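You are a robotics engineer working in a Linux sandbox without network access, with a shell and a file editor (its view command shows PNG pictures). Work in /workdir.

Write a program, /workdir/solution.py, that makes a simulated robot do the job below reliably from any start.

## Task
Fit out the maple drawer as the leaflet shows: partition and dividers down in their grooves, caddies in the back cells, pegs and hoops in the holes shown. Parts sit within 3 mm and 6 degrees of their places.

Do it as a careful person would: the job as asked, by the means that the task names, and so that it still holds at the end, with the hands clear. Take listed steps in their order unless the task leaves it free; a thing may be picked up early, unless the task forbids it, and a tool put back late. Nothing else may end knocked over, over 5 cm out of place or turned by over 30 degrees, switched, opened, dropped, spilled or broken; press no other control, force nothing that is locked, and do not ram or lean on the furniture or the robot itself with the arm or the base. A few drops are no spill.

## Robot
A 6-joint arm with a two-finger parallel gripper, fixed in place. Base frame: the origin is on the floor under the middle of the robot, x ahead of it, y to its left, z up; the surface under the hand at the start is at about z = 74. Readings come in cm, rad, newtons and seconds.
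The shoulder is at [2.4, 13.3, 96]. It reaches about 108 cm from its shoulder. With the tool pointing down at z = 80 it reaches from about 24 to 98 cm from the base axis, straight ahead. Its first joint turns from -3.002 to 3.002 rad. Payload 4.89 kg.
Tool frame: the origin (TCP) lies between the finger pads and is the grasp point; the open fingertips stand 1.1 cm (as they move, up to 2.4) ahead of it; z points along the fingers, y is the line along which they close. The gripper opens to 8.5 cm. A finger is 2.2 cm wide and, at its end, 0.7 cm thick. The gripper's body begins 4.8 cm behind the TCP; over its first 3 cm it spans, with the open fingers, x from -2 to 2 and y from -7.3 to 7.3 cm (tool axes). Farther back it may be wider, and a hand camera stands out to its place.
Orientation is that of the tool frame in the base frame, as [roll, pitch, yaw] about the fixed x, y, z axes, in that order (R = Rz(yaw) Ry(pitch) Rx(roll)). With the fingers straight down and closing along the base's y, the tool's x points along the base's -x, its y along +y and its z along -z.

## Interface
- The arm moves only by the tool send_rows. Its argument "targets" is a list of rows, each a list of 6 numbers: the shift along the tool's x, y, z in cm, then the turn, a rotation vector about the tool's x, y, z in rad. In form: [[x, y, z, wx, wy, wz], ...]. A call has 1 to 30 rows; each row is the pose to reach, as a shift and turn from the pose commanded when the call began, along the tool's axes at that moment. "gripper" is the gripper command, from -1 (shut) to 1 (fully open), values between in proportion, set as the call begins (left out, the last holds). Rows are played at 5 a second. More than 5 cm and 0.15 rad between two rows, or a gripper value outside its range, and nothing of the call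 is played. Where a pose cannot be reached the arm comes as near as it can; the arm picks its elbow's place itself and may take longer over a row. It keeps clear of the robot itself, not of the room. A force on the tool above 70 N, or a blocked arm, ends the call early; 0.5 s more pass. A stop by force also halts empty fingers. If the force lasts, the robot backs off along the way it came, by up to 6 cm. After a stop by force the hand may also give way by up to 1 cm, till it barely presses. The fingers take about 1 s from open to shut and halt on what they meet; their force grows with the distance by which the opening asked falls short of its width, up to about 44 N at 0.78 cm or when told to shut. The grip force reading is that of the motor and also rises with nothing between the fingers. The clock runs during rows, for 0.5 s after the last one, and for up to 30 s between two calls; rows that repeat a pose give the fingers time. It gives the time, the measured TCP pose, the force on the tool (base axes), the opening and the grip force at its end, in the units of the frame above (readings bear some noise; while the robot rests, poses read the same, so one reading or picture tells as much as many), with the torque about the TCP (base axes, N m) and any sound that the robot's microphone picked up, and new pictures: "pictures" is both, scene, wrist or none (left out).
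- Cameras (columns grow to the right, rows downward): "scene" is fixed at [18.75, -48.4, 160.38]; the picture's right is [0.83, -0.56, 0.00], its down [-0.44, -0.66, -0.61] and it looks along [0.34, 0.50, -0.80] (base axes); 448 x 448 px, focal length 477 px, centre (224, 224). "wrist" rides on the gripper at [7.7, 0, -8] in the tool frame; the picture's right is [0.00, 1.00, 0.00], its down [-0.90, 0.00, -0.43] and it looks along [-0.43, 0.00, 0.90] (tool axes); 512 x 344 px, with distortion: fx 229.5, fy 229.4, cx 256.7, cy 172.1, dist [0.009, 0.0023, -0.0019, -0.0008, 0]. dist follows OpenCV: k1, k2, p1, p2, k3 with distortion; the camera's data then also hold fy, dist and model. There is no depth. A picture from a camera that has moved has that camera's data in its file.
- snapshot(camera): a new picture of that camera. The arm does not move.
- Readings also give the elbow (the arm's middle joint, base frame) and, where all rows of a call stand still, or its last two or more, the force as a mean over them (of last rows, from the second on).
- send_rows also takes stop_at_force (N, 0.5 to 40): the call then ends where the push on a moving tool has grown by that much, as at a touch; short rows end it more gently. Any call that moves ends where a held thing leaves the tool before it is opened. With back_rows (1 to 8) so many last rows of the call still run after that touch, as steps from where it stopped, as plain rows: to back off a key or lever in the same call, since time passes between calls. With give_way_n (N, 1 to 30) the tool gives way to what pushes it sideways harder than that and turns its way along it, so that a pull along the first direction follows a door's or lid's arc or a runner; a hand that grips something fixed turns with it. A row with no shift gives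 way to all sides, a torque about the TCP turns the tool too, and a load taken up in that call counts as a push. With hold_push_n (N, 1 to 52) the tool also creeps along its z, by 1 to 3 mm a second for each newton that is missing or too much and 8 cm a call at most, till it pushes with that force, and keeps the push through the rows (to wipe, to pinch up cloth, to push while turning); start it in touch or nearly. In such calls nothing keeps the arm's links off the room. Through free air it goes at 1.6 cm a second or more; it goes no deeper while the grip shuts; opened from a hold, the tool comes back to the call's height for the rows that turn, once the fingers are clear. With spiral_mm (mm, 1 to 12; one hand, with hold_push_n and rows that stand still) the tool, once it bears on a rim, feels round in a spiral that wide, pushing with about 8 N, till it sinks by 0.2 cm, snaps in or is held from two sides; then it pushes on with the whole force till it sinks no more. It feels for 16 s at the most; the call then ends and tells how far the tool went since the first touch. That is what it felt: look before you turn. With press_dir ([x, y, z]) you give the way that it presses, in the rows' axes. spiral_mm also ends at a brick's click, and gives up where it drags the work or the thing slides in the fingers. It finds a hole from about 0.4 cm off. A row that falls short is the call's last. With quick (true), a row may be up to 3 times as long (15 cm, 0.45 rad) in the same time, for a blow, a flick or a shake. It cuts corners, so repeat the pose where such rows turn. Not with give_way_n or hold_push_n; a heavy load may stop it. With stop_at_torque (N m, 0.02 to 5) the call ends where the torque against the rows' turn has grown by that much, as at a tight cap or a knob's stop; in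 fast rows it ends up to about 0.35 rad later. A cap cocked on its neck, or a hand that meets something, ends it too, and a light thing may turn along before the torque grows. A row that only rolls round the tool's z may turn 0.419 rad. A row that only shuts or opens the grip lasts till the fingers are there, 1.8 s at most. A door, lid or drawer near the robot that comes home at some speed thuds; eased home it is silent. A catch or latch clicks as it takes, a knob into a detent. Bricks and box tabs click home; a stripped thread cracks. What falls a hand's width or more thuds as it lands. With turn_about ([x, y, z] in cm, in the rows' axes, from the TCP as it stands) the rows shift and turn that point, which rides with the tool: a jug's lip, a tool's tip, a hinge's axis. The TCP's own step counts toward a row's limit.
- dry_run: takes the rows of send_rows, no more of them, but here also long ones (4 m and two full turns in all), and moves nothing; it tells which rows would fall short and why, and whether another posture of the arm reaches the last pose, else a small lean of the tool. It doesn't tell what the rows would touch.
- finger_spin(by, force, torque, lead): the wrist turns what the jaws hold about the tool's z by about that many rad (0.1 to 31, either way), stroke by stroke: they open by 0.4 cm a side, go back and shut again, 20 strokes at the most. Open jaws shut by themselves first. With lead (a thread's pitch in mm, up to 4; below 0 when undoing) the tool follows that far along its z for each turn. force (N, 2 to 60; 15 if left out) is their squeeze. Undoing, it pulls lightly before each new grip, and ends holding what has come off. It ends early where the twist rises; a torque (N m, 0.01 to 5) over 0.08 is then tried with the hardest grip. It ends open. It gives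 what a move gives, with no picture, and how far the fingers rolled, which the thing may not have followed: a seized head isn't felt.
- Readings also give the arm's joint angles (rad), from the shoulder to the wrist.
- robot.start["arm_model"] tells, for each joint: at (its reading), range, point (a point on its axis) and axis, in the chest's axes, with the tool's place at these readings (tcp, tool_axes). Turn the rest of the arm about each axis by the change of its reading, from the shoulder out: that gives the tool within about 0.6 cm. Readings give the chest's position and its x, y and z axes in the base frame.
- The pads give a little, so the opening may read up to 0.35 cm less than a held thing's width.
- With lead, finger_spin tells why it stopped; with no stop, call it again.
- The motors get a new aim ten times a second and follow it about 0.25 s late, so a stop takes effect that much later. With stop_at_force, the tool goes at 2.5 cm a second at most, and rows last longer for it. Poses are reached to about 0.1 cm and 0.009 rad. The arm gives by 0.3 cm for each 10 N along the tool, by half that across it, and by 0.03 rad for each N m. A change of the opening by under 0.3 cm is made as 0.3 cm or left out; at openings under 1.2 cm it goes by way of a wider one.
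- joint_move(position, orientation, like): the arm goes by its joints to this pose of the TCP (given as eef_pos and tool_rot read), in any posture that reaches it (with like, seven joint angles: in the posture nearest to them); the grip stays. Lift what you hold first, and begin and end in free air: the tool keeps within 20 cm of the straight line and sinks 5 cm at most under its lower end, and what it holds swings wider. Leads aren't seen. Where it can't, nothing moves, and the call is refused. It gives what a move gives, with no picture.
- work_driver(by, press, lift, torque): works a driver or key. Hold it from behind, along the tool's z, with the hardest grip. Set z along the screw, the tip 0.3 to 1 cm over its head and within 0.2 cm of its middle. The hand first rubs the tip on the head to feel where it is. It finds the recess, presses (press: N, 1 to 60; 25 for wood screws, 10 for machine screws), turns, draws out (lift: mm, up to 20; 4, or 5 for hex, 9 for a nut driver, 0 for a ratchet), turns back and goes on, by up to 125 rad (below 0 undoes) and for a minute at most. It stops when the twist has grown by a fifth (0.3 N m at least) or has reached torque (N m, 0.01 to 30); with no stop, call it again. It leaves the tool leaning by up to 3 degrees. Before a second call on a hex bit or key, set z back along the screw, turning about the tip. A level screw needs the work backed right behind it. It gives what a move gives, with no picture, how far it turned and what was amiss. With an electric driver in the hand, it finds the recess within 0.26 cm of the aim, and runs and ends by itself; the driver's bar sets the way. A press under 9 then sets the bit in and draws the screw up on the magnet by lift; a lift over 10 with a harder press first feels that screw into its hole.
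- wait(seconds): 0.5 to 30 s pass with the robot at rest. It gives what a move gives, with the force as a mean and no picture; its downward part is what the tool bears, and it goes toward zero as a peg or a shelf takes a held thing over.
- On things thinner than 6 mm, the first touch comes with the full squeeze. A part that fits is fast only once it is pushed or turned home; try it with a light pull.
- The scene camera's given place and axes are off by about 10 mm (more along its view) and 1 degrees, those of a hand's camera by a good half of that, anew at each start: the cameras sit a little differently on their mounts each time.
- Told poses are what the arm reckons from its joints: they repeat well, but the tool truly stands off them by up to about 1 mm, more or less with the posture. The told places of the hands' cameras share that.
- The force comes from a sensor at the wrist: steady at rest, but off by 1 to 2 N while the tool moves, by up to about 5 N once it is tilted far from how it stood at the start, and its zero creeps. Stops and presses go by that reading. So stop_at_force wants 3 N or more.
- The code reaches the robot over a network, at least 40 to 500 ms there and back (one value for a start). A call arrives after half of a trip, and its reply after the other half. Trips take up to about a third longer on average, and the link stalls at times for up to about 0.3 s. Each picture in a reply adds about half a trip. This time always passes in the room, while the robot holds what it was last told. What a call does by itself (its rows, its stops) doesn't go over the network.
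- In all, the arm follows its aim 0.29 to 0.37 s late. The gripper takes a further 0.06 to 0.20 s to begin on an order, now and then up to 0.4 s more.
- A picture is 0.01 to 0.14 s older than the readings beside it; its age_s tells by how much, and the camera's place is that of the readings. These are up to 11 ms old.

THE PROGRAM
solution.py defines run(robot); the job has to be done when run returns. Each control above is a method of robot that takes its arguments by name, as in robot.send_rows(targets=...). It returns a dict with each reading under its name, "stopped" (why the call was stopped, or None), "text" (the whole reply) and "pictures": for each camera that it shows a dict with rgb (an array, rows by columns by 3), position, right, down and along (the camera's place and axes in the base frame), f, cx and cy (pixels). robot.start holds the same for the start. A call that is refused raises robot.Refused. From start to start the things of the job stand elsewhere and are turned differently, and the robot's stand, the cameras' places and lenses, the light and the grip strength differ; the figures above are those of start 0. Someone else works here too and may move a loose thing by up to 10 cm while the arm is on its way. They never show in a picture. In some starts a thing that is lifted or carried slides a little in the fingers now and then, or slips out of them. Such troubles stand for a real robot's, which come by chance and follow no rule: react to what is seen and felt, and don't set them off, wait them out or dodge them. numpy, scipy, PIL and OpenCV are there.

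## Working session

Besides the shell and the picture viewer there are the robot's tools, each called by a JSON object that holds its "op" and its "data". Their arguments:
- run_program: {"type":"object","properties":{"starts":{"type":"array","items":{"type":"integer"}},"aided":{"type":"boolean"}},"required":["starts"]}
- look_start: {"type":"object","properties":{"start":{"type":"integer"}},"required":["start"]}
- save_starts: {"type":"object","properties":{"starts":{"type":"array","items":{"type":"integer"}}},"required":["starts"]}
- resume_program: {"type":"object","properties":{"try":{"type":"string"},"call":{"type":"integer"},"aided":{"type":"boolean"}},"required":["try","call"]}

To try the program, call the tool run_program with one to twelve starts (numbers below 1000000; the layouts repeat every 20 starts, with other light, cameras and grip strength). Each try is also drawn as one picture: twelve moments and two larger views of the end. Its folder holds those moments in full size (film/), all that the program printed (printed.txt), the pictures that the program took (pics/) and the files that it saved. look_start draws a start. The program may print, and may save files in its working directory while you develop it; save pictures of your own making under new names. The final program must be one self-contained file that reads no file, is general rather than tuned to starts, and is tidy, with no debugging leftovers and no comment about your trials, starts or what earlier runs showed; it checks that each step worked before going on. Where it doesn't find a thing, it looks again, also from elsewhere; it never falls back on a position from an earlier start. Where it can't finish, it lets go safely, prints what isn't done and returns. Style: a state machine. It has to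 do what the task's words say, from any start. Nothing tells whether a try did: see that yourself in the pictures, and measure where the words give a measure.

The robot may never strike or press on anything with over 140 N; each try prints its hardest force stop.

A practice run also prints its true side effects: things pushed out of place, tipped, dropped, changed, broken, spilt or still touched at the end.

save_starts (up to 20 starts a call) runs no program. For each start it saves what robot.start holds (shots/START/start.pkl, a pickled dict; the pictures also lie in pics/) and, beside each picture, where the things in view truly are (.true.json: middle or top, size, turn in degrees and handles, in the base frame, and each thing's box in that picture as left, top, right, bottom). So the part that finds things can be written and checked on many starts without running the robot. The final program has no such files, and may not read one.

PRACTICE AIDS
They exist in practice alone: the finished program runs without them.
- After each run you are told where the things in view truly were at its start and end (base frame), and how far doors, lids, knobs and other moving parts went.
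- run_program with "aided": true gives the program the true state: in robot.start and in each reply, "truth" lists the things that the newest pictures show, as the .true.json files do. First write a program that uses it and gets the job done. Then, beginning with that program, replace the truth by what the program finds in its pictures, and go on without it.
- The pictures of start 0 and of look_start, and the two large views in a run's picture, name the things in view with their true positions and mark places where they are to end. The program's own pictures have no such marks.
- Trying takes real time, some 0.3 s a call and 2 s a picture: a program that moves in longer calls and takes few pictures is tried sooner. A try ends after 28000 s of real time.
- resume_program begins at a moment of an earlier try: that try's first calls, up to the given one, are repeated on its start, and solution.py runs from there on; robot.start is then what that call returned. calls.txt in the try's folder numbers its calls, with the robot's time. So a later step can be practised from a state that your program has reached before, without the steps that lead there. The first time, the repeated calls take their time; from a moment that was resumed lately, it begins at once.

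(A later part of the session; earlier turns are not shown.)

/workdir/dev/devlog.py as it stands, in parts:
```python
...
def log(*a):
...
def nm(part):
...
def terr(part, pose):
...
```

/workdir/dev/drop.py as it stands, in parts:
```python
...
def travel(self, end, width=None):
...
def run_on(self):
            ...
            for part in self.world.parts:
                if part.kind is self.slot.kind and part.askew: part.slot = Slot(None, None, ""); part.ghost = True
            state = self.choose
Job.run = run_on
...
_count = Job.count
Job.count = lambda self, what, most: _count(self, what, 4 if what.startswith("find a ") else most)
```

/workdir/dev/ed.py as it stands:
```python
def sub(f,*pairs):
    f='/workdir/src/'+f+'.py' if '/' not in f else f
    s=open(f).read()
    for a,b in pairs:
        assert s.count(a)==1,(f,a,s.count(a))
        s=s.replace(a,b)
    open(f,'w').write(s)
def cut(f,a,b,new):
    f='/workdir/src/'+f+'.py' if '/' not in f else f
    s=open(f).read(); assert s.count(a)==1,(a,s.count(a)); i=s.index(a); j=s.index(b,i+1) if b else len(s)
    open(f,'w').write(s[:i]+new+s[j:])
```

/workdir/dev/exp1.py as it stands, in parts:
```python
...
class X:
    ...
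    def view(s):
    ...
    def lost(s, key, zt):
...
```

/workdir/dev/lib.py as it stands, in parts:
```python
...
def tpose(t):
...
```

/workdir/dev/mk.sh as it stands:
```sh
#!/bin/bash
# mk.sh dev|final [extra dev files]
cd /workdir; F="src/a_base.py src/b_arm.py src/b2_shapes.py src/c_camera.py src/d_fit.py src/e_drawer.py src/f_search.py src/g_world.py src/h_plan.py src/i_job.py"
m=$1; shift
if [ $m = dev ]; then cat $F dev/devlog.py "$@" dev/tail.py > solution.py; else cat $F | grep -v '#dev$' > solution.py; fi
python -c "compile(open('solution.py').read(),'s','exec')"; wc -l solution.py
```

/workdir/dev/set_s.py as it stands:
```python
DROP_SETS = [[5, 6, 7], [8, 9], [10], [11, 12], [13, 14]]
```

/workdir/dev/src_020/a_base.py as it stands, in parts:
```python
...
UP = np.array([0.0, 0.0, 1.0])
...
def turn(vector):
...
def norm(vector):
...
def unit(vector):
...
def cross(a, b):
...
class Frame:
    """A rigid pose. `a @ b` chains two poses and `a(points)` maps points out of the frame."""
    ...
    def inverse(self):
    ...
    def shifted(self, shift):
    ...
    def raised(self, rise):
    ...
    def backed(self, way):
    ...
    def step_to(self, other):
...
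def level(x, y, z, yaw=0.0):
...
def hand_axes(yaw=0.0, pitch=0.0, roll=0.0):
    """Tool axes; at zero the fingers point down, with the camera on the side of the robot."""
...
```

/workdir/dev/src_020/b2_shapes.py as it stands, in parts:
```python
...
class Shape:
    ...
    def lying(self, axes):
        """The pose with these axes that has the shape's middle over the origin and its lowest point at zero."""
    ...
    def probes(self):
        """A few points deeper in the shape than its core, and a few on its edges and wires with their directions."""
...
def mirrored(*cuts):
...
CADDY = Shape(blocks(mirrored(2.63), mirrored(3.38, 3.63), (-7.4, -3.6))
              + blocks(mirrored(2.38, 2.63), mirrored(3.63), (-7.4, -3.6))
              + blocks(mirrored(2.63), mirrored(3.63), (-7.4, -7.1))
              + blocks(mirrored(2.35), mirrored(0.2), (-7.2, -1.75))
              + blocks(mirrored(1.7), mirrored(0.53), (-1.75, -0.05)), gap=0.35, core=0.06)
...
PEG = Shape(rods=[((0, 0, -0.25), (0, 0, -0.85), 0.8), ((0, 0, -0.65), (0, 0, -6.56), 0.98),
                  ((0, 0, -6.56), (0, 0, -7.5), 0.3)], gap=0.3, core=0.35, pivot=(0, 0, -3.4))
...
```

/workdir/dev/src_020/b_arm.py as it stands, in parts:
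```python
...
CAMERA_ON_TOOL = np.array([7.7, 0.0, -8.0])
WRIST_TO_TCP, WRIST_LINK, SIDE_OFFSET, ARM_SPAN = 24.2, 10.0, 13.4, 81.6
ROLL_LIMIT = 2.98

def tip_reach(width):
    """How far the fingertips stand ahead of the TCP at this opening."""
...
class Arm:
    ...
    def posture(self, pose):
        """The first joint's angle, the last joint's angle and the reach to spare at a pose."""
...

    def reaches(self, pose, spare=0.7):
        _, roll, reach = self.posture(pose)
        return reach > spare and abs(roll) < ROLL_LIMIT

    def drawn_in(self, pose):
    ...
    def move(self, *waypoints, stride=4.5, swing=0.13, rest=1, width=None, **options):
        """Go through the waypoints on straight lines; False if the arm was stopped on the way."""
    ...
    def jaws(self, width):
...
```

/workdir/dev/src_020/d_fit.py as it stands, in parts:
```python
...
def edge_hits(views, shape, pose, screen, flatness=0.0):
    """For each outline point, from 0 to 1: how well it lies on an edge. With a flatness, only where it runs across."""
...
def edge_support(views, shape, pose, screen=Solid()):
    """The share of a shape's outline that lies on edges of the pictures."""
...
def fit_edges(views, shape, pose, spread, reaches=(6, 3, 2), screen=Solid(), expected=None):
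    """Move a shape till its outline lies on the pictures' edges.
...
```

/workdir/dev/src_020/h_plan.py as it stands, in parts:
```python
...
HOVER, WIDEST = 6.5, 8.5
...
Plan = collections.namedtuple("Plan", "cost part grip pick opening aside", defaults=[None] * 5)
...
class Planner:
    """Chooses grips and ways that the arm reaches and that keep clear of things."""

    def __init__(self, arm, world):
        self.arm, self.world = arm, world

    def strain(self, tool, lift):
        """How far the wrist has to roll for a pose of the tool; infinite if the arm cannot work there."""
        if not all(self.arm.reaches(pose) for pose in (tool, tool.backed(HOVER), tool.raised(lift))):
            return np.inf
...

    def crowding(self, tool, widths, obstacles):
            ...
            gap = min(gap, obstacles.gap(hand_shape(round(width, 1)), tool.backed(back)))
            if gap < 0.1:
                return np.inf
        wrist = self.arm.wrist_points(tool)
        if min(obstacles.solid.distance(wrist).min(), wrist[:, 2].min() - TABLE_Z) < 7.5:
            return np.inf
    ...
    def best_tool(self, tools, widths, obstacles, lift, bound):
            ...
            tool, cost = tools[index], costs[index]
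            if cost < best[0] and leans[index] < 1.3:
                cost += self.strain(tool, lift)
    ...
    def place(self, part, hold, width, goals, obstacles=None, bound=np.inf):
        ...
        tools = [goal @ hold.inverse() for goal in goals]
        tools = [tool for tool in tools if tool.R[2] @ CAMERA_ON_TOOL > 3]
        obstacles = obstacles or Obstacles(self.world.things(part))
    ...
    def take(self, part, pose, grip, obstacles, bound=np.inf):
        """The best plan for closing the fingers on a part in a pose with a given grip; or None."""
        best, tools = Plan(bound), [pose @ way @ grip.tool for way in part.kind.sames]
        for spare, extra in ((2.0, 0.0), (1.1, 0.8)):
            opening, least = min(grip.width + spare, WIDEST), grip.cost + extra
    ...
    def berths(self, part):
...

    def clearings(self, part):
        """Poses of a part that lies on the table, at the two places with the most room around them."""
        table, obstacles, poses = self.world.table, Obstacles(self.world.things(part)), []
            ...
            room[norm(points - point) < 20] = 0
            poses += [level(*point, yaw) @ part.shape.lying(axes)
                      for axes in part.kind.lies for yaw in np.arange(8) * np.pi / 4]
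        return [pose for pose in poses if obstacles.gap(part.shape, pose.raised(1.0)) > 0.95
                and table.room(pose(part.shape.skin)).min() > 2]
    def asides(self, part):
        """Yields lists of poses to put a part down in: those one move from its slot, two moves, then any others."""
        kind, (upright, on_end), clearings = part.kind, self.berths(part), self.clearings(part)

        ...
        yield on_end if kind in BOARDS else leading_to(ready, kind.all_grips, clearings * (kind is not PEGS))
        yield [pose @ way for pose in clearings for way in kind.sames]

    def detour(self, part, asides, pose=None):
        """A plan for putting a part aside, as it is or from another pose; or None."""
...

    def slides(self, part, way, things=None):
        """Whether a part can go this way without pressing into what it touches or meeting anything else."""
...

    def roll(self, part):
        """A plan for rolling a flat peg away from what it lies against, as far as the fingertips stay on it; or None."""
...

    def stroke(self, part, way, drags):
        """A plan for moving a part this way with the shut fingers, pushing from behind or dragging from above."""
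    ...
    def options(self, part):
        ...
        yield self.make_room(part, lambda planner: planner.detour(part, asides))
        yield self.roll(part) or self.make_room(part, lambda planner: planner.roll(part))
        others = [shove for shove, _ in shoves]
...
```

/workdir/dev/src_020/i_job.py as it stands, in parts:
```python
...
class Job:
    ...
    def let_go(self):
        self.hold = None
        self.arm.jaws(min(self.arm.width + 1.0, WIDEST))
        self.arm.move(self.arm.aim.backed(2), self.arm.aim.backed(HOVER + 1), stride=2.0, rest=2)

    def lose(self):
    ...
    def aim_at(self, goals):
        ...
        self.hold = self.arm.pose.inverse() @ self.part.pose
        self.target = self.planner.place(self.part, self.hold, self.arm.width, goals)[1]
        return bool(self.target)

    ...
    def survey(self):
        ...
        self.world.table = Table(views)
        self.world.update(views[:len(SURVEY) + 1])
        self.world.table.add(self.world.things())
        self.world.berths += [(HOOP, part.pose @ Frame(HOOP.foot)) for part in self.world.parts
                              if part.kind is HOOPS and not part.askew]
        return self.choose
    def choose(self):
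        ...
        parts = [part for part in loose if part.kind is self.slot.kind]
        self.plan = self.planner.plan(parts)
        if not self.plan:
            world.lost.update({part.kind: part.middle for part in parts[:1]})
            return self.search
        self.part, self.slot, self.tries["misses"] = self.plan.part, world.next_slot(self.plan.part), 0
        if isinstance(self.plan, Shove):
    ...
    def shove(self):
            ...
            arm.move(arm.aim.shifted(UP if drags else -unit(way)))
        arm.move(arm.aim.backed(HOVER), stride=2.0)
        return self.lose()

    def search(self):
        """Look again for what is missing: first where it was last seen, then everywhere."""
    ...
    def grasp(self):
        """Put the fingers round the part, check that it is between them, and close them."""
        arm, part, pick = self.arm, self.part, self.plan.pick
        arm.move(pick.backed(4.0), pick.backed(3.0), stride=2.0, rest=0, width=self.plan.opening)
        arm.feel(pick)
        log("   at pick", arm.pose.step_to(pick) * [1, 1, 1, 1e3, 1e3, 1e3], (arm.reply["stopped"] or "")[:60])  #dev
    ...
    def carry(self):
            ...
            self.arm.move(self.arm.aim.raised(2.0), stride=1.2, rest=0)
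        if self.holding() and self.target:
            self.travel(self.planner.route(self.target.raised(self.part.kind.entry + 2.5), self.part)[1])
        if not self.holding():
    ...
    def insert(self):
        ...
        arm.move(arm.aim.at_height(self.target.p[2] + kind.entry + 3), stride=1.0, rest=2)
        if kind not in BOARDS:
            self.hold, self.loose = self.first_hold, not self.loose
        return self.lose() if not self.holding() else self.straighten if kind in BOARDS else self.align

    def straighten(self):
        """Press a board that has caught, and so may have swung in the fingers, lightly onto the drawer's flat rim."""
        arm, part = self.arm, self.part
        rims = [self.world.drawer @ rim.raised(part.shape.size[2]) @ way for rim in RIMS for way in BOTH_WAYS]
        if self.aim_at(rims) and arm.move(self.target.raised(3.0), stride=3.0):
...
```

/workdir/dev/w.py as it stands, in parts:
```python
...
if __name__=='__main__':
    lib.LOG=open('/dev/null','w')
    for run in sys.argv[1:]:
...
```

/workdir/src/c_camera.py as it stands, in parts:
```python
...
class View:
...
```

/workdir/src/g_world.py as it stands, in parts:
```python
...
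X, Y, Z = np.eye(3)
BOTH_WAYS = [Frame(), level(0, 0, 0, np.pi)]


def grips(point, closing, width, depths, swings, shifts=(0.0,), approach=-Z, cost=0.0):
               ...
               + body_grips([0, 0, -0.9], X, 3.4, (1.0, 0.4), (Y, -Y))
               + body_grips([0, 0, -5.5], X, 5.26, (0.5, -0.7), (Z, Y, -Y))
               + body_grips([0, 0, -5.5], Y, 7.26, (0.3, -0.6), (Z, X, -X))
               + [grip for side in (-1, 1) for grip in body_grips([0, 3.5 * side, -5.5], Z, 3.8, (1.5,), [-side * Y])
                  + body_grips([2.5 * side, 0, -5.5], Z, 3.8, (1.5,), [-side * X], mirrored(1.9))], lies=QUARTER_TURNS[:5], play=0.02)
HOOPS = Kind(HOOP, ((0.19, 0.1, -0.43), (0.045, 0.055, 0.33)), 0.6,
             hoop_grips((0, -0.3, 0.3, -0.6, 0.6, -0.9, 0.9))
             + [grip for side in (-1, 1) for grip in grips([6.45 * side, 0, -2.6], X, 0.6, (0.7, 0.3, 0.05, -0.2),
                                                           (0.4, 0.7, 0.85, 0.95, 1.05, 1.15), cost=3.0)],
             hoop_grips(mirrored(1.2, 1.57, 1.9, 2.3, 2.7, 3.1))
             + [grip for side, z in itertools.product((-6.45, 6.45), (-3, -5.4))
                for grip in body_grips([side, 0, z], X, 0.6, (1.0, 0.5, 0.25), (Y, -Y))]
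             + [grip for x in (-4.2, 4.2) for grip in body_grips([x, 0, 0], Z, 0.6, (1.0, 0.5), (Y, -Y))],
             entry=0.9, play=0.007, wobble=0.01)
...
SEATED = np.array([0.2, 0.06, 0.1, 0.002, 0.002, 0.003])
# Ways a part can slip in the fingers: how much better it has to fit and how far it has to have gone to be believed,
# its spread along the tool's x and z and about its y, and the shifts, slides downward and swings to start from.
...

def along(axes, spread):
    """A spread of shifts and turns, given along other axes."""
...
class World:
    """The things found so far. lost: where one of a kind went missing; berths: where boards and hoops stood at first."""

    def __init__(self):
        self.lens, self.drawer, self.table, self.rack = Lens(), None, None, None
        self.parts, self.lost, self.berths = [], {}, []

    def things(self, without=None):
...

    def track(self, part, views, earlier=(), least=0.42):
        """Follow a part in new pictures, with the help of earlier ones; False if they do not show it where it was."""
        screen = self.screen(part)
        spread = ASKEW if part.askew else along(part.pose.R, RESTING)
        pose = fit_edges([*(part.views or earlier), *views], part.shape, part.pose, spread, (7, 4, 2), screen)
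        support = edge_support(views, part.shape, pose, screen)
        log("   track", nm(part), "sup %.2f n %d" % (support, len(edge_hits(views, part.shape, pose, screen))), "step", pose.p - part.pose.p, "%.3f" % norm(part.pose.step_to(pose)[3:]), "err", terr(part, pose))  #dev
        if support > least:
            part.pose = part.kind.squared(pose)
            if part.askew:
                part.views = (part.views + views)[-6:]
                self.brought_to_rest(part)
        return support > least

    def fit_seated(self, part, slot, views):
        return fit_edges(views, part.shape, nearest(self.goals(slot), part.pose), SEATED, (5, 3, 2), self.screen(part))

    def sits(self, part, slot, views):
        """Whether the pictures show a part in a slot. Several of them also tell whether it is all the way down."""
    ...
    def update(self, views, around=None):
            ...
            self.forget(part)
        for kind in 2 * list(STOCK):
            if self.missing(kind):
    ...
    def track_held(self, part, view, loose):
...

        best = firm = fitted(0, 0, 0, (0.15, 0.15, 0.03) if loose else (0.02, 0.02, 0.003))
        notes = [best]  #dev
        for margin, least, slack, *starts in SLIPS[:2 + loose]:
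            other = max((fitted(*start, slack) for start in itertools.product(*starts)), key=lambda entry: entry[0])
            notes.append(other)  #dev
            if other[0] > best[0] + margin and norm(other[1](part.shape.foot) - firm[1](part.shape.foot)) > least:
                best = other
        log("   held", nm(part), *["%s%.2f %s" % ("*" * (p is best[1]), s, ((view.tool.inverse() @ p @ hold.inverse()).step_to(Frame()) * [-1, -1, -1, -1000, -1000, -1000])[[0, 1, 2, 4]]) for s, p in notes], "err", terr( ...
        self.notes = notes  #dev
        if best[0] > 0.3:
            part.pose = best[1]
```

```bash
cd /workdir/dev; export OMP_NUM_THREADS=1 OPENBLAS_NUM_THREADS=1; cat > d8.py <<'E'
from w import *
run='020_start137'; Vs,D=views(run); W,P=wrld(run); W.lens=Vs[0].lens; V=Vs[:9]
print([p.middle for p in W.parts if p.kind is CADDIES],[(t['centre'],t['yaw']) for t in Vs[1].truth if 'caddy' in t['name']])
K=CADDIES
t=[t for t in Vs[1].truth if 'caddy' in t['name'] and min(norm(p.middle-t['centre']) for p in W.parts)>2][0]; best=fit_edges(V,CADDY,tpose(t),RESTING)
for n in range(3):
    s=Search([Clues(v,W.things()) for v in V],K); c=s.candidates(W.table.cloud(None,112))
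    print([(p.p[:2].round(0).tolist(),round(float(s.scores(p(K.shape.pivot)[None],p.R[None],.2)[0]),2)) for p in c[:6]])
print(best.p,best.yaw,edge_support(V,CADDY,best,W.screen()),colour_share(V,K,best,W.screen()),s.scores(best(K.shape.pivot)[None],best.R[None],.2),s.scores(best(K.shape.pivot)[None],best.R[None],1.3))
for part in [best]+[p.pose for p in W.parts if p.kind is K]:
  pts=part(CADDY.probes[0])
  for v in V:
    px=v.project(pts); ok=v.shows(px)
    if ok.sum()>3: print(ok.sum(),np.percentile(sample(v.colours,px[ok]),[16,50,84],0).T.ravel()-np.repeat(W.lens.green,3),likeness(v,K.colour,px[ok]).mean())
E
python d8.py
```

```text
[array([ 37.38, -24.7 ,  77.66]), array([ 60.82, -41.08,  77.67])] [([38.1, -34.2, 77.7], -73.0), ([37.4, -24.7, 77.7], -108.0), ([60.9, -41.1, 77.7], -124.0)]
[([80.0, 32.0], 2.7), ([78.0, 6.0], 2.34), ([77.0, 10.0], 2.3), ([87.0, 10.0], 2.23), ([87.0, 10.0], 2.18), ([79.0, 26.0], 2.16)]
[([80.0, 32.0], 2.44), ([80.0, 6.0], 2.32), ([87.0, 9.0], 2.3), ([87.0, 10.0], 2.28), ([77.0, 10.0], 2.26), ([82.0, 7.0], 2.24)]
[([80.0, 33.0], 2.75), ([87.0, 11.0], 2.42), ([78.0, 7.0], 2.27), ([80.0, 26.0], 2.26), ([87.0, 10.0], 2.26), ([80.0, 6.0], 2.2)]
[ 38.07 -34.22  81.4 ] -1.2719938241656132 0.6854963281677928 0.76850414 [3.24] [4.08]
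20 [ 0.1   0.13  0.17  0.06  0.09  0.12 -0.91 -0.56 -0.26] 0.83134687
20 [ 0.1   0.12  0.16  0.03  0.09  0.12 -0.93 -0.75 -0.38] 0.7940866
12 [ 0.12  0.16  0.17  0.    0.09  0.12 -1.4  -1.09 -0.63] 0.65331984
20 [ 0.13  0.15  0.17  0.07  0.09  0.11 -0.8  -0.59 -0.23] 0.9598695
18 [ 0.13  0.15  0.2   0.04  0.09  0.11 -1.57 -1.2  -0.77] 0.624163
16 [ 0.09  0.14  0.22  0.03  0.09  0.12 -1.38 -0.78 -0.4 ] 0.5698507
5 [ 0.12  0.17  0.18 -0.05 -0.02 -0.   -1.16 -0.96 -0.83] 0.16154668
16 [ 0.08  0.14  0.17  0.04  0.07  0.13 -1.2  -0.57 -0.31] 0.6657566
15 [ 0.06  0.14  0.16 -0.06  0.05  0.09 -1.46 -1.17 -0.91] 0.30091205
20 [ 0.08  0.15  0.18  0.02  0.09  0.12 -0.93 -0.57 -0.41] 0.80977345
13 [ 0.14  0.15  0.16  0.02  0.1   0.13 -1.06 -0.76 -0.43] 0.64626944
```

```bash
cd /workdir/dev; export OMP_NUM_THREADS=1 OPENBLAS_NUM_THREADS=1; cat > d8.py <<'E'
from w import *
lib.LOG=open('/dev/null','w')
for run in sys.argv[1:]:
    Vs,D=views(run); W,P=wrld(run); W.lens=Vs[0].lens; V=Vs[:9]; K=FIXTURES[0]; out=[]
    for col in (((0.2, 0.07, 0.4), (0.06, 0.07, 0.25)),((0.19, 0.06, 0.3), (0.06, 0.06, 0.28))):
        K.colour=col; n=0
        for k in range(4):
            W2=W.without(W.parts); W2.rack=None; W2.find(K,V,None,False); n+=not W2.missing(K)
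        out.append(n)
    print(run,out,W2.parts and (W2.parts[0].pose.p,W2.parts[0].pose.yaw),flush=True); views.cache_clear()
E
(python d8.py 020_start137 020_start139 020_start140 019_start129 > /tmp/a.txt &  python d8.py 020_start136 019_start131 009_start44 019_start124 > /tmp/b.txt; wait); cat /tmp/a.txt /tmp/b.txt
```

```text
020_start137 [3, 4] (array([74.12, 13.49, 74.12]), np.float64(-0.1226715528998699))
020_start139 [4, 4] (array([79.06, 13.35, 74.12]), np.float64(-0.10022103106356116))
020_start140 [4, 4] (array([73.51, 19.03, 74.11]), np.float64(-0.05236818518776795))
019_start129 [4, 4] (array([89.6 , 12.8 , 74.11]), np.float64(0.035182316488595614))
020_start136 [4, 4] (array([80.67, 12.35, 74.14]), np.float64(0.010969045646744781))
019_start131 [4, 4] (array([83.74, 19.21, 74.13]), np.float64(-0.2636592282433209))
009_start44 [4, 4] (array([94.35, 10.6 , 74.12]), np.float64(-0.09044805374253286))
019_start124 [4, 4] (array([94.42, 10.51, 74.13]), np.float64(-0.09598727619158408))
```

```bash
cd /workdir; diff -rq src dev/src_020; grep -n "green\|maple" src/*.py | cut -c1-150; grep -n "LEAFLET, ((" src/g_world.py
```

```text
Files src/c_camera.py and dev/src_020/c_camera.py differ
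Files src/e_drawer.py and dev/src_020/e_drawer.py differ
Files src/f_search.py and dev/src_020/f_search.py differ
Files src/g_world.py and dev/src_020/g_world.py differ
src/a_base.py:1:"""Fit out the maple drawer: partition, dividers, caddies, hoops and pegs.
src/c_camera.py:5:    """What is learnt about the hand camera: how it sits off its told pose, and how it sees the table's green."""
src/c_camera.py:8:        self.mount, self.green = np.zeros(6), np.zeros(3, np.float32)
src/c_camera.py:80:        """Per pixel, as logarithms: red over green, blue over green, and brightness."""
src/c_camera.py:81:        red, green, blue = cv2.split(np.log(cv2.GaussianBlur(self.rgb.astype(np.float32), (0, 0), 1.0) + 6))
src/c_camera.py:82:        return np.dstack([red - green, blue - green, (red + green + blue) / 3])
src/e_drawer.py:61:    """The commonest of the greener colours that the pictures have around the drawer."""
src/e_drawer.py:81:    lens.green = table_colour(views, drawer)
src/f_search.py:67:    return np.clip(1.3 - (((colours - view.lens.green - mean) / spread) ** 2).sum(-1) / 5, -1, 1)
src/f_search.py:150:    """The green table top, as a grid of points."""
117:FIXTURES = [Kind(LEAFLET, ((0.2, 0.07, 0.4), (0.06, 0.07, 0.25))),
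```

```bash
cd /workdir/dev; export OMP_NUM_THREADS=1 OPENBLAS_NUM_THREADS=1; cat > e2.py <<'E'
from ed import *
sub('g_world',('((0.2, 0.07, 0.4), (0.06, 0.07, 0.25))','((0.19, 0.06, 0.3), (0.06, 0.06, 0.28))'),
 ('for kind in 2 * list(STOCK):','for kind in (3 if around is None else 2) * list(STOCK):'),
 ('(1.0, 0.5, 0.25), (Y, -Y))]','(1.0, 0.5), (Y, -Y))]'),
 ('''    """The things found so far. lost: where one of a kind went missing; berths: where boards and hoops stood at first."""
''','''    """The things found so far.

    lost: where one of a kind went missing; berths: where the boards and hoops stood at first;
    failures: the places and widths of the grips that came to nothing.
    """
'''),
 ('self.parts, self.lost, self.berths = [], {}, []','self.parts, self.lost, self.berths, self.failures = [], {}, [], []'),
)
cut('g_world','# Ways a part can slip in the fingers','def along(','''# Ways a part can slip in the fingers: how much less likely that is than a slide downward, its spread along the
# tool's x and z and about its y, and the shifts, slides and swings to start from.
SLIPS = [(0.03, (0.1, 0.02, 0.003), (-0.6, -0.3, 0.3, 0.6), [0], [0]),
         (0.0, (0.1, 0.15, 0.003), [0], np.arange(0.3, 2.5, 0.2), [0]),
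         (0.08, (0.3, 0.4, 0.05), [0], np.arange(-0.5, 2.1, 0.5), np.arange(-0.4, 0.41, 0.1))]


''')
cut('g_world','    def track(self, part','    def fit_seated','''    def track(self, part, views, earlier=(), least=0.42):
        """Follow a part in new pictures, with the help of earlier ones; False if they show that it has gone."""
        screen = self.screen(part)
        spread = ASKEW if part.askew else along(part.pose.R, RESTING)
        pose = fit_edges([*(part.views or earlier), *views], part.shape, part.pose, spread, (7, 4, 2), screen)
        hits, colour = edge_hits(views, part.shape, pose, screen), colour_share(views, part.kind, pose, screen)
        log("   track", nm(part), "sup %.2f col %.2f n %d" % (hits.sum() / max(len(hits), 1), colour, len(hits)), "step", pose.p - part.pose.p, "%.3f" % norm(part.pose.step_to(pose)[3:]), "err", terr(part, pose))  #dev
        if len(hits) < 35:
            return True
        if hits.mean() < least - 0.1 * (colour > 0.5):
            return False
        part.pose = part.kind.squared(pose)
        if part.askew:
            part.views = (part.views + views)[-6:]
            self.brought_to_rest(part)
        return True

''')
cut('g_world','        best = firm = fitted(0, 0, 0',None,'''        best = firm = fitted(0, 0, 0, (0.15, 0.15, 0.03) if loose else (0.02, 0.02, 0.003))
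        notes = [best]  #dev
        for doubt, slack, *starts in SLIPS[:2 + loose]:
            merit, pose = max((fitted(*start, slack) for start in itertools.product(*starts)), key=lambda fit: fit[0])
            notes.append((merit, pose))  #dev
            merit -= doubt + np.clip(0.16 * norm(pose(part.shape.foot) - firm[1](part.shape.foot)), 0.085, 0.24)
            if merit > best[0]:
                best = merit, pose
        log("   held", nm(part), *["%s%.2f %s" % ("*" * (p is best[1]), s, ((view.tool.inverse() @ p @ hold.inverse()).step_to(Frame()) * [-1, -1, -1, -1000, -1000, -1000])[[0, 1, 2, 4]]) for s, p in notes], "err", terr(part, best[1]))  #dev
        self.notes = notes  #dev
        if best[0] > 0.27:
            part.pose = best[1]
''')
sub('b_arm',('''    def reaches(self, pose, spare=0.7):
        _, roll, reach = self.posture(pose)
        return reach > spare and abs(roll) < ROLL_LIMIT
''','''    def reaches(self, pose, spare):
        _, roll, reach = self.posture(pose)
        return reach > spare and abs(roll) < ROLL_LIMIT - 0.1 * min(spare, 0.7)
'''),('ROLL_LIMIT = 2.98','ROLL_LIMIT = 3.05'))
sub('h_plan',('''    """Chooses grips and ways that the arm reaches and that keep clear of things."""

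    def __init__(self, arm, world):
        self.arm, self.world = arm, world
''','''    """Chooses grips and ways that the arm reaches and that keep clear of things; with a slack, less strictly."""

    def __init__(self, arm, world, slack=0.0):
        self.arm, self.world, self.slack = arm, world, slack
'''),
('self.arm.reaches(pose) for pose in (tool, tool.backed(HOVER), tool.raised(lift))','self.arm.reaches(pose, 0.7 - self.slack) for pose in (tool, tool.backed(HOVER), tool.raised(lift))'),
('            if gap < 0.1:\n                return np.inf','            if gap < 0.1 - self.slack:\n                return np.inf'),
('wrist[:, 2].min() - TABLE_Z) < 7.5:','wrist[:, 2].min() - TABLE_Z) < 7.5 - 2 * self.slack:'),
('leans[index] < 1.3:','leans[index] < 1.3 + self.slack / 4:'),
('tool.R[2] @ CAMERA_ON_TOOL > 3]','tool.R[2] @ CAMERA_ON_TOOL > 3 - 3 * self.slack]'),
('''        best, tools = Plan(bound), [pose @ way @ grip.tool for way in part.kind.sames]
''','''        if sum(width == grip.width and norm(place - pose(part.shape.middle)) < 3
               for place, width in self.world.failures) > 1:
            return None
        best, tools = Plan(bound), [pose @ way @ grip.tool for way in part.kind.sames]
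'''),
('''    def clearings(self, part):
        """Poses of a part that lies on the table, at the two places with the most room around them."""''',
'''    def clearings(self, part, lies):
        """Poses of a part that lies in one of these ways, at the two places with the most room around them."""'''),
('''            poses += [level(*point, yaw) @ part.shape.lying(axes)
                      for axes in part.kind.lies for yaw in np.arange(8) * np.pi / 4]
''','''            poses += [level(*point, yaw) @ part.shape.lying(axes) for axes in lies for yaw in np.arange(8) * np.pi / 4]
'''),
('self.berths(part), self.clearings(part)','self.berths(part), self.clearings(part, part.kind.lies)'),
('''        yield [pose @ way for pose in clearings for way in kind.sames]
''','''        yield [pose @ way for pose in clearings for way in kind.sames]
        yield self.clearings(part, [part.pose.R])
'''),
('''those one move from its slot, two moves, then any others."""''','''one move from its slot, two moves, flat, as it is."""'''),
)
cut('h_plan','    def detour(self','    def slides(','''    def open_grips(self, part, pose):
        """The grips with which the fingers get round a part in a pose."""
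        obstacles = Obstacles(self.world.things(part))
        return (grip for grip in part.kind.all_grips if self.take(part, pose, grip, obstacles))

    def detour(self, part, asides, pose=None):
        """A plan for putting a part aside, as it is or from another pose; or None. Grips on a wire come last."""
        grips = list(self.open_grips(part, pose or part.pose))
        for _, grips in itertools.groupby(sorted(grips, key=lambda grip: grip.width < 0.7), lambda grip: grip.width < 0.7):
            grips = list(grips)
            for poses in copy.copy(asides):
                plan = poses and self.pick(part, poses, grips, pose)
                if plan:
                    return plan._replace(aside=poses)
        return None

''')
cut('h_plan','    def roll(self','    def stroke(','''    def roll(self, part, way):
        """A plan for rolling a flat peg this way, as far as the fingertips stay on it; or None."""
        obstacles, axis = Obstacles(self.world.things(part)), part.pose.R[:, 2]
        for behind, lean, shift, half in itertools.product((1.9, 1.3, 0.8), (0, 0.15, 0.3), (0, -1.5, 1.5), (0, np.pi)):
            tilt = turn(lean * cross(UP, way))
            touch = Frame(part.pose(PEG.pivot) + shift * axis + tilt @ ((1.1 - behind) * way + 0.98 * UP),
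                          tilt @ hand_axes(np.arctan2(way[1], way[0]) + half)).backed(tip_reach(0))
            end = touch.shifted(2 * (behind - 0.15) * way)
            if self.passes(touch, end, obstacles):
                return self.slides(part, way) and Shove(part, touch.backed(1.2), end.backed(1.2), True)
        return None

    def roll_free(self, part):
        """A plan for rolling a flat peg toward the nearest place where the fingers can get round it; or None."""
        if part.kind is not PEGS or abs(part.pose.R[2, 2]) > 0.15:
            return None
        bare, ahead = Planner(self.arm, self.world.without(self.neighbours(part))), unit(cross(part.pose.R[:, 2], UP))
        ways = (side * length * ahead for length in np.arange(1.0, 10.0) for side in (-1, 1))
        way = next((unit(way) for way in ways
                    if bare.slides(part, way) and next(bare.open_grips(part, part.pose.shifted(way)), None)), None)
        if way is None:
            return None
        return self.roll(part, way) or self.make_room(part, lambda planner: planner.roll(part, way))

''')
sub('h_plan',('yield self.roll(part) or self.make_room(part, lambda planner: planner.roll(part))','yield self.roll_free(part)'))
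sub('i_job',('''        self.target = self.planner.place(self.part, self.hold, self.arm.width, goals)[1]
''','''        planners = (Planner(self.arm, self.world, slack) for slack in (0.0, 0.3))
        targets = (planner.place(self.part, self.hold, self.arm.width, goals)[1] for planner in planners)
        self.target = next(filter(None, targets), None)
'''),
('''        self.plan = self.planner.plan(parts)
        if not self.plan:
            world.lost.update({part.kind: part.middle for part in parts[:1]})
            return self.search
''','''        if world.missing(self.slot.kind) and self.tries["misses"] < 3:
            return self.search
        self.plan = self.planner.plan(parts)
        if not self.plan:
            world.lost.update({part.kind: part.middle for part in parts[:1]})
            world.failures.clear()
            return self.search
'''),
('''            arm.move(arm.aim.backed(HOVER), stride=2.0)
            return self.choose if seen else self.lose()
        arm.jaws(0)
''','''            arm.move(arm.aim.backed(HOVER), stride=2.0)
            return self.lose()
        arm.jaws(0)
'''),
('''        arm, part, pick = self.arm, self.part, self.plan.pick
''','''        arm, part, pick = self.arm, self.part, self.plan.pick
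        self.world.failures.append((part.middle, self.plan.grip.width))
'''),
('''        if self.holding() and self.target:
            self.travel(self.planner.route''','''        if self.holding() and self.target:
            self.travel(self.planner.route'''),
('''        self.hold = None
        self.arm.jaws(min(self.arm.width + 1.0, WIDEST))
''','''        self.hold = None
        self.world.failures.clear()
        self.arm.jaws(min(self.arm.width + 1.0, WIDEST))
'''),
('''        if kind not in BOARDS:
            self.hold, self.loose = self.first_hold, not self.loose
        return self.lose() if not self.holding() else self.straighten if kind in BOARDS else self.align
''','''        if kind not in BOARDS:
            self.hold, self.loose = self.first_hold, not self.loose
        if not self.holding():
            return self.lose()
        if kind in BOARDS:
            return self.straighten
        return self.carry if attempt % 3 == 0 and self.aim_aside() else self.align
'''),
('''        self.world.update(views[:len(SURVEY) + 1])
''','''        self.world.update(views[:len(SURVEY) + 1])
        if any(map(self.world.missing, STOCK)):
            self.world.update(self.look_over_table(attempt + 1))
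'''),
)
sub('g_world',('failures: the places and widths of the grips that came to nothing.','failures: the places and widths of the grips that have been tried since a part was last put down.'))
sub('/workdir/dev/drop.py',('''                if part.kind is self.slot.kind and part.askew: part.slot = Slot(None, None, ""); part.ghost = True
''','''                if part.kind is self.slot.kind and not part.slot and (part is self.part or part.askew): part.slot = Slot(None, None, ""); part.ghost = True
'''),('4 if what.startswith("find a ") else most','8 if what.startswith("find a ") else most'))
E
python e2.py; grep -n "reaches(" ../src/*.py | cut -c1-140; cat rp.py; cat sim.py | head -60
```

```text
../src/b_arm.py:55:    def reaches(self, pose, spare):
../src/h_plan.py:31:        if not all(self.arm.reaches(pose, 0.7 - self.slack) for pose in (tool, tool.backed(HOVER), tool.raised(lift))):
../src/h_plan.py:288:            if self.arm.reaches(pose, 1.5):
from sim import *
lib.LOG=open('/dev/null','w')
def state(run,n,p,R_):
    W,P=wrld(run); W.berths+=[(HOOP,q.pose@Frame(HOOP.foot)) for q in W.parts if q.kind is HOOPS]; fill(W,n); slot=SLOTS[n]
    part=min([q for q in W.parts if q.kind is slot.kind and not q.slot],key=lambda q:norm(q.middle-W.drawer.p))
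    part.pose=part.kind.squared(Frame(p,R_)); part.views=[1]; P.arm.aim=Frame(part.middle+22*UP,hand_axes(0.5))
    return W,P,part,slot
def lean(t): return '%.2f'%angle(t.R[:,2],-UP)
def where(W,part): return '%s %s'%(W.drawer.local(part.middle).round(1),part.pose.R[2].round(1))
def recover(W,P,main,slot,steps=14):
    out=[]; seen=0
    for step in range(steps):
        if W.seated(main.pose,W.next_slot(main)): return True,out+['seated']
        first=W.empty_slots()[0]
        k=main.kind if W.in_drawer(main) else first.kind; parts=[q for q in W.parts if q.kind is k and not q.slot]
        pl=P.plan(parts)
        if not pl: return False,out+['NONE']
        part=pl.part; tag='' if part is main else '<%s>'%nm(part); sl=W.next_slot(part); seen+=part is main
        if isinstance(pl,Shove):
            w=(pl.end.p-pl.start.p)*[1,1,0]; w=w-1.2*unit(w)*(not pl.drags); w=w/2 if part.kind is PEGS and pl.drags else w
            for k in range(6): part.pose=fall(W,part,part.pose.shifted(w/6+0.05*UP),T=0.3)
            part.pose=part.kind.squared(part.pose); out.append('shove%s %s'%(w[:2].round(),where(W,part)))
        else:
            aside=pl.aside; hold=pl.grip.tool.inverse()
            c_,e=P.place(part,hold,pl.grip.width,aside or W.goals(sl)); part.pose=e@hold; P.arm.aim=e; part.slot=None if aside else sl; part.views=[]
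            (part is main or aside) and out.append(tag+'%s w%.1f c%.1f %s>%s'%('aside' if aside else 'direct',pl.grip.width,pl.cost,lean(pl.pick),lean(e))+(' '+where(W,part) if aside else ''))
            if not aside and part is main: return True,out
            part.pose=part.kind.squared(part.pose)
        if seen>5: break
    return False,out+['LOOP']
if __name__=='__main__':
    S=pickle.load(open('cache/drops%s.pkl'%sys.argv[1],'rb')); sel=sys.argv[2]
    idx=eval(sel,dict(S=S,range=range,len=len))
    for i in idx:
        W,P,part,slot=state(*S[i]); t=time.time(); w0=where(W,part); ok,out=recover(W,P,part,slot)
        print('ok ' if ok else 'BAD',i,S[i][0][-3:],S[i][1],nm(part),w0,'|',' | '.join(out),'t%.0f'%(time.time()-t),flush=True)
from w import *
def points_of(shape):
    P=[shape.skin,shape.edges[0]]
    for line,axis,r in shape.rods:
        a,b=across(axis); P+=[line+r*(a*np.cos(t)+b*np.sin(t)) for t in np.arange(8)*np.pi/4]
    P=np.concatenate(P); return P[scattered(P,min(len(P),500))]
PTS={}
def fall(W,part,pose,v=(0,0,0),w=(0,0,0),mu=0.5,T=1.2):
    sh=part.shape
    if sh not in PTS:
        c=sh.middle+sh.size*np.random.default_rng(0).uniform(-.5,.5,(40000,3)); c=c[sh.solid.distance(c)<0]; com=c.mean(0); d=c-com
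        PTS[sh]=(points_of(sh)-com,com,np.eye(3)*(d**2).sum(1).mean()-d.T@d/len(d))
    P,com,I=PTS[sh]; Ii=np.linalg.inv(I); x=pose(com); Rm=pose.R.copy(); v=np.array(v,float); w=np.array(w,float)
    S=solid_of(W.things(part)); S=S+Solid([[[0,0,1,64,10]]*6]); dt=4e-4; still=0
    for it in range(int(T/dt)):
        r=P@Rm.T
        if it%10==0:
            N=S.near(x,norm(sh.size)/2+2); g=N.gaps(r+x); lim=0.15+10*dt*(norm(v)+8*norm(w))
            pi,qi=np.nonzero(g<lim); sl=N.slabs[pi].astype(float)
        F=np.array([0,0,-981.]); M=np.zeros(3)
        if len(pi):
            rr=r[qi]; h=np.einsum('nij,nj->ni',sl[...,:3],rr+x)-sl[...,3]; e=np.abs(h)-sl[...,4]; k=e.argmax(1); a=np.arange(len(k)); d=-e[a,k]; m=d>0
            if m.any():
                n=(sl[a,k,:3]*np.sign(h[a,k])[:,None])[m]; rr=rr[m]; d=d[m]; u=v+np.cross(w,rr); un=(u*n).sum(1); ut=u-un[:,None]*n
                fn=np.maximum(3e5*d-350*un,0)/max(1,len(d)/2); s=norm(ut)
                f=fn[:,None]*n-ut*np.minimum(mu*fn/(s+1e-6),600/len(d))[:,None]
                F+=f.sum(0); M=np.cross(rr,f).sum(0); w*=1-3*dt
        v+=F*dt; w+=Rm@Ii@Rm.T@(M-np.cross(w,Rm@I@Rm.T@w))*dt; x=x+v*dt; Rm=turn(w*dt)@Rm
        still=still+1 if norm(v)+5*norm(w)<2.5 else 0
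        if still>150: break
    return Frame(x-Rm@com,Rm)
def sample_drop(W,P,part,slot,rng):
    """A rest pose after slipping somewhere on the way."""
    goal=nearest(W.goals(slot),part.pose); home=part.pose; u=rng.uniform()
    f=0 if u<0.25 else 1 if u>0.9 else rng.uniform(); end=goal.raised(part.kind.entry+2.5)
    top_=max(end.p[2],83.5+part.shape.size[2]); z=rng.uniform(home.p[2]+1,top_) if f==0 else rng.uniform(end.p[2]-1.3,top_) if f==1 else top_
    yaw=home.yaw+f*wrap(goal.yaw-home.yaw); p=home.p*(1-f)+goal.p*f
    pose=level(p[0]+rng.normal()*.15,p[1]+rng.normal()*.15,z,yaw)@Frame(R=turn(rng.normal(size=3)*.04))
    v=unit((goal.p-home.p)*[1,1,0])*rng.uniform(5,22)*(0<f<1)
    return fall(W,part,pose,v,rng.normal(size=3)*1.0,mu=rng.uniform(.35,.8))
if __name__=='__main__':
    lib.LOG=open('/dev/null','w'); rng=np.random.default_rng(int(sys.argv[1])); out=[]
    for run in sys.argv[2:]:
        for n in (5,6,7,8,9,10,11,12,13,14):
            W,P=wrld(run); fill(W,n); slot=SLOTS[n]; t=time.time()
            part=min([p for p in W.parts if p.kind is slot.kind and not p.slot],key=lambda p:norm(p.middle-W.drawer.p))
            for k in range(2):
                q=sample_drop(W,P,part,slot,rng); out.append((run,n,q.p,q.R))
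                print(run,n,nm(part),W.drawer.local(q(part.shape.middle)),q.R[2],'%.1f'%(time.time()-t),flush=True)
    pickle.dump(out,open('cache/drops%s.pkl'%sys.argv[1],'wb'))
```

```bash
cd /workdir/dev; export OMP_NUM_THREADS=1 OPENBLAS_NUM_THREADS=1; cat > e3.py <<'E'
from ed import *
sub('h_plan',('''        grips = list(self.open_grips(part, pose or part.pose))
        for _, grips in itertools.groupby(sorted(grips, key=lambda grip: grip.width < 0.7), lambda grip: grip.width < 0.7):
            grips = list(grips)
            for poses in copy.copy(asides):
''','''        found = list(self.open_grips(part, pose or part.pose))
        for on_wire in (False, True):
            grips = [grip for grip in found if (grip.width == WIRE) == on_wire]
            for poses in copy.copy(asides) if grips else []:
'''))
sub('g_world',('BOTH_WAYS = [Frame(), level(0, 0, 0, np.pi)]\n','BOTH_WAYS = [Frame(), level(0, 0, 0, np.pi)]\nWIRE = 0.6\n'),
('-2.6], X, 0.6,','-2.6], X, WIRE,'),('[side, 0, z], X, 0.6,','[side, 0, z], X, WIRE,'),('[x, 0, 0], Z, 0.6,','[x, 0, 0], Z, WIRE,'),
('the grips that have been tried since a part was last put down.','the grips tried on fallen parts since a part was last put down.'))
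sub('i_job',('''        self.world.failures.append((part.middle, self.plan.grip.width))
''','''        if part.askew or part.pose.R[2, 2] < 0.9:
            self.world.failures.append((part.middle, self.plan.grip.width))
'''))
E
python e3.py; rm cache/020_start137.pkl; python w.py 020_start137; (timeout 560 python rp.py 1 "range(0,len(S),4)" > /tmp/a.txt & timeout 560 python rp.py 1 "[163,195,199]+list(range(1,len(S),4))" > /tmp/b.txt; wait); cat /tmp/a.txt /tmp/b.txt | cut -c1-3 | sort | uniq -c; grep -h BAD /tmp/a.txt /tmp/b.txt | cut -c1-260
```

```text
020_start137 17 [54.9  -0.21 76.22] -0.02 28
Still running in the background as job /tmp/bash_jobs.1000/2ade43737566 (pid 5321).
```

```bash
cat /tmp/bash_jobs.1000/2ade43737566/stdout /tmp/bash_jobs.1000/2ade43737566/stderr | tail -20; head -3 /tmp/b.txt | cut -c1-400; cat /tmp/a.txt /tmp/b.txt | awk '{t=substr($NF,2); if(t+0>30) print}' | cut -c1-300
```

```text
020_start137 17 [54.9  -0.21 76.22] -0.02 28
      5 BAD
     49 ok 
BAD 28 t41 9 hoop [  7.9 -17.6  -0.3] [ 0.1 -1.   0.1] | aside w0.6 c4.1 0.18>0.00 [ -1.5 -43.9  -1.5] [ 0. -1.  0.] | aside w1.4 c5.8 0.00>0.00 [ -1.5 -43.9  -1.5] [ 0. -1.  0.] | aside w1.4 c5.8 0.00>0.00 [ -1.5 -43.9  -1.5] [ 0. -1.  0.] | aside w1.4 c5.8 0
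BAD 163 127 6 caddy [ 0.2 13.1  2.6] [-0. -1. -0.] | NONE t1
BAD 195 128 12 peg [-10.5  32.7  -1.3] [-1. -0. -0.] | NONE t5
BAD 199 128 14 peg [-6.6 12.8  2. ] [-0.7 -0.  -0.7] | NONE t14
BAD 89 t77 9 hoop [3.7 0.3 0.7] [ 0.  1. -0.] | <hoop>aside w1.4 c0.6 0.00>0.00 [  1.5 -23.7   2.8] [ 0. -0.  1.] | aside w1.4 c6.1 0.01>0.00 [ -7.2 -43.9  -1.5] [0. 1. 0.] | aside w1.4 c5.8 0.00>0.00 [ -7.2 -43.9  -1.5] [0. 1. 0.] | aside w1.4 c5.8 0.00>0.00 
BAD 163 127 6 caddy [ 0.2 13.1  2.6] [-0. -1. -0.] | NONE t1
BAD 195 128 12 peg [-10.5  32.7  -1.3] [-1. -0. -0.] | NONE t5
BAD 199 128 14 peg [-6.6 12.8  2. ] [-0.7 -0.  -0.7] | NONE t14
ok  12 t40 11 peg [-6.2  7.1  1. ] [-1.  0. -0.] | shove[ 1. -2.] [-5.6  5.6  1. ] [-1. -0. -0.] | aside w2.0 c5.3 0.00>0.00 [ 27.6 -20.9  -1.3] [-1.  0.  0.] | direct w2.0 c8.0 0.62>0.95 t50
BAD 28 t41 9 hoop [  7.9 -17.6  -0.3] [ 0.1 -1.   0.1] | aside w0.6 c4.1 0.18>0.00 [ -1.5 -43.9  -1.5] [ 0. -1.  0.] | aside w1.4 c5.8 0.00>0.00 [ -1.5 -43.9  -1.5] [ 0. -1.  0.] | aside w1.4 c5.8 0.00>0.00 [ -1.5 -43.9  -1.5] [ 0. -1.  0.] | aside w1.4 c5.8 0.00>0.00 [ -1.5 -43.9  -1.5] [ 0. -1.  0
ok  72 t43 11 peg [1.1 8.1 1. ] [-1.  0. -0.] | <hoop>aside w1.4 c0.7 0.00>0.00 [ 14.2 -23.4   2.8] [0. 0. 1.] | shove[ 0. -1.] [1.1 7.2 1. ] [-1.  0. -0.] | <hoop>aside w1.4 c0.5 0.00>0.00 [  9.2 -23.4   2.8] [0. 0. 1.] | aside w7.2 c5.0 0.00>0.00 [-6.3 63.8 -1.3] [-1.  0.  0.] | direct w2.0 c9.7 0
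ok  57 t42 13 peg [-10.3   5.7   2.1] [-0.9  0.   0.5] | <peg>aside w2.0 c1.0 0.00>0.00 [-10.4 -18.5   1.4] [0. 0. 1.] | aside w2.0 c6.6 0.34>0.25 [-11.1  62.5  -1.3] [-1.  0.  0.] | direct w2.0 c8.3 0.62>0.95 t79
BAD 89 t77 9 hoop [3.7 0.3 0.7] [ 0.  1. -0.] | <hoop>aside w1.4 c0.6 0.00>0.00 [  1.5 -23.7   2.8] [ 0. -0.  1.] | aside w1.4 c6.1 0.01>0.00 [ -7.2 -43.9  -1.5] [0. 1. 0.] | aside w1.4 c5.8 0.00>0.00 [ -7.2 -43.9  -1.5] [0. 1. 0.] | aside w1.4 c5.8 0.00>0.00 [ -7.2 -43.9  -1.5] [0. 1. 0.] | aside w
```

```bash
cd /workdir/dev; export OMP_NUM_THREADS=1 OPENBLAS_NUM_THREADS=1; cat > e4.py <<'E'
from ed import *
cut('h_plan','    def detour(self','    def slides(','''    def detour(self, part, asides, pose=None):
        """A plan for putting a part aside, as it is or from another pose; or None."""
        grips = list(self.open_grips(part, pose or part.pose))
        for poses in copy.copy(asides) if grips else []:
            plan = poses and self.pick(part, poses, grips, pose)
            if plan:
                return plan._replace(aside=poses)
        return None

''')
cut('g_world','               + body_grips([0, 0, -5.5], X, 5.26','HOOPS = Kind','''               + body_grips([0, 0, -5.5], X, 5.26, (0.5, -0.7), (Z, Y, -Y))
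               + body_grips([0, 0, -5.5], Y, 7.26, (0.3, -0.6), (Z, X, -X))
               + [grip for side in (-1, 1) for point, closing, width, approach, shifts in (
                   ([0, 3.5 * side, -5.5], X, 5.26, Y, [0]), ([0, 3.5 * side, -5.5], Z, 3.8, Y, [0]),
                   ([2.5 * side, 0, -5.5], Z, 3.8, X, mirrored(1.9)))
                  for grip in body_grips(point, closing, width, (1.5, 0.7), [-side * approach], shifts)],
               lies=QUARTER_TURNS[:5], play=0.02)
''')
E
python e4.py; (timeout 500 python rp.py 1 "[28,89,163]" > /tmp/a.txt & timeout 500 python rp.py 1 "[i for i in range(len(S)) if S[i][1]<8][::5]" > /tmp/b.txt; wait); cut -c1-330 /tmp/a.txt; cut -c1-3 /tmp/b.txt | uniq -c; cd ..; cat dev/set_b.py dev/set_all.py; dev/mk.sh dev dev/set_s.py dev/drop.py; cp -r src dev/src_021
```

```text
ok  28 t41 9 hoop [  7.9 -17.6  -0.3] [ 0.1 -1.   0.1] | aside w0.6 c4.1 0.18>0.00 [ -1.5 -43.9  -1.5] [ 0. -1.  0.] | aside w0.6 c10.5 0.62>0.95 [  2.5 -24.    2.8] [0. 0. 1.] | direct w1.4 c0.5 0.00>0.00 t11
ok  89 t77 9 hoop [3.7 0.3 0.7] [ 0.  1. -0.] | <hoop>aside w1.4 c0.6 0.00>0.00 [  1.5 -23.7   2.8] [ 0. -0.  1.] | aside w0.6 c4.6 0.00>0.00 [ -7.2 -43.9  -1.5] [0. 1. 0.] | aside w0.6 c10.5 0.52>1.05 [  1.5 -23.7   2.8] [ 0. -0.  1.] | direct w1.4 c0.5 0.00>0.00 t13
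ok  163 127 6 caddy [ 0.2 13.1  2.6] [-0. -1. -0.] | aside w3.8 c2.8 0.00>0.00 [-11.5 -27.9   1.4] [ 0. -1.  0.] | direct w3.4 c9.1 1.27>0.30 t2
     21 ok 
DROP_SETS = [[0], [1, 2], [3, 4]]
ONLY = [0, 1, 2, 3, 4]
DROP_SETS = [[0, 1, 2], [3, 4], [5, 6, 7], [8, 9, 10], [11, 12, 13, 14]]
2135 solution.py
```

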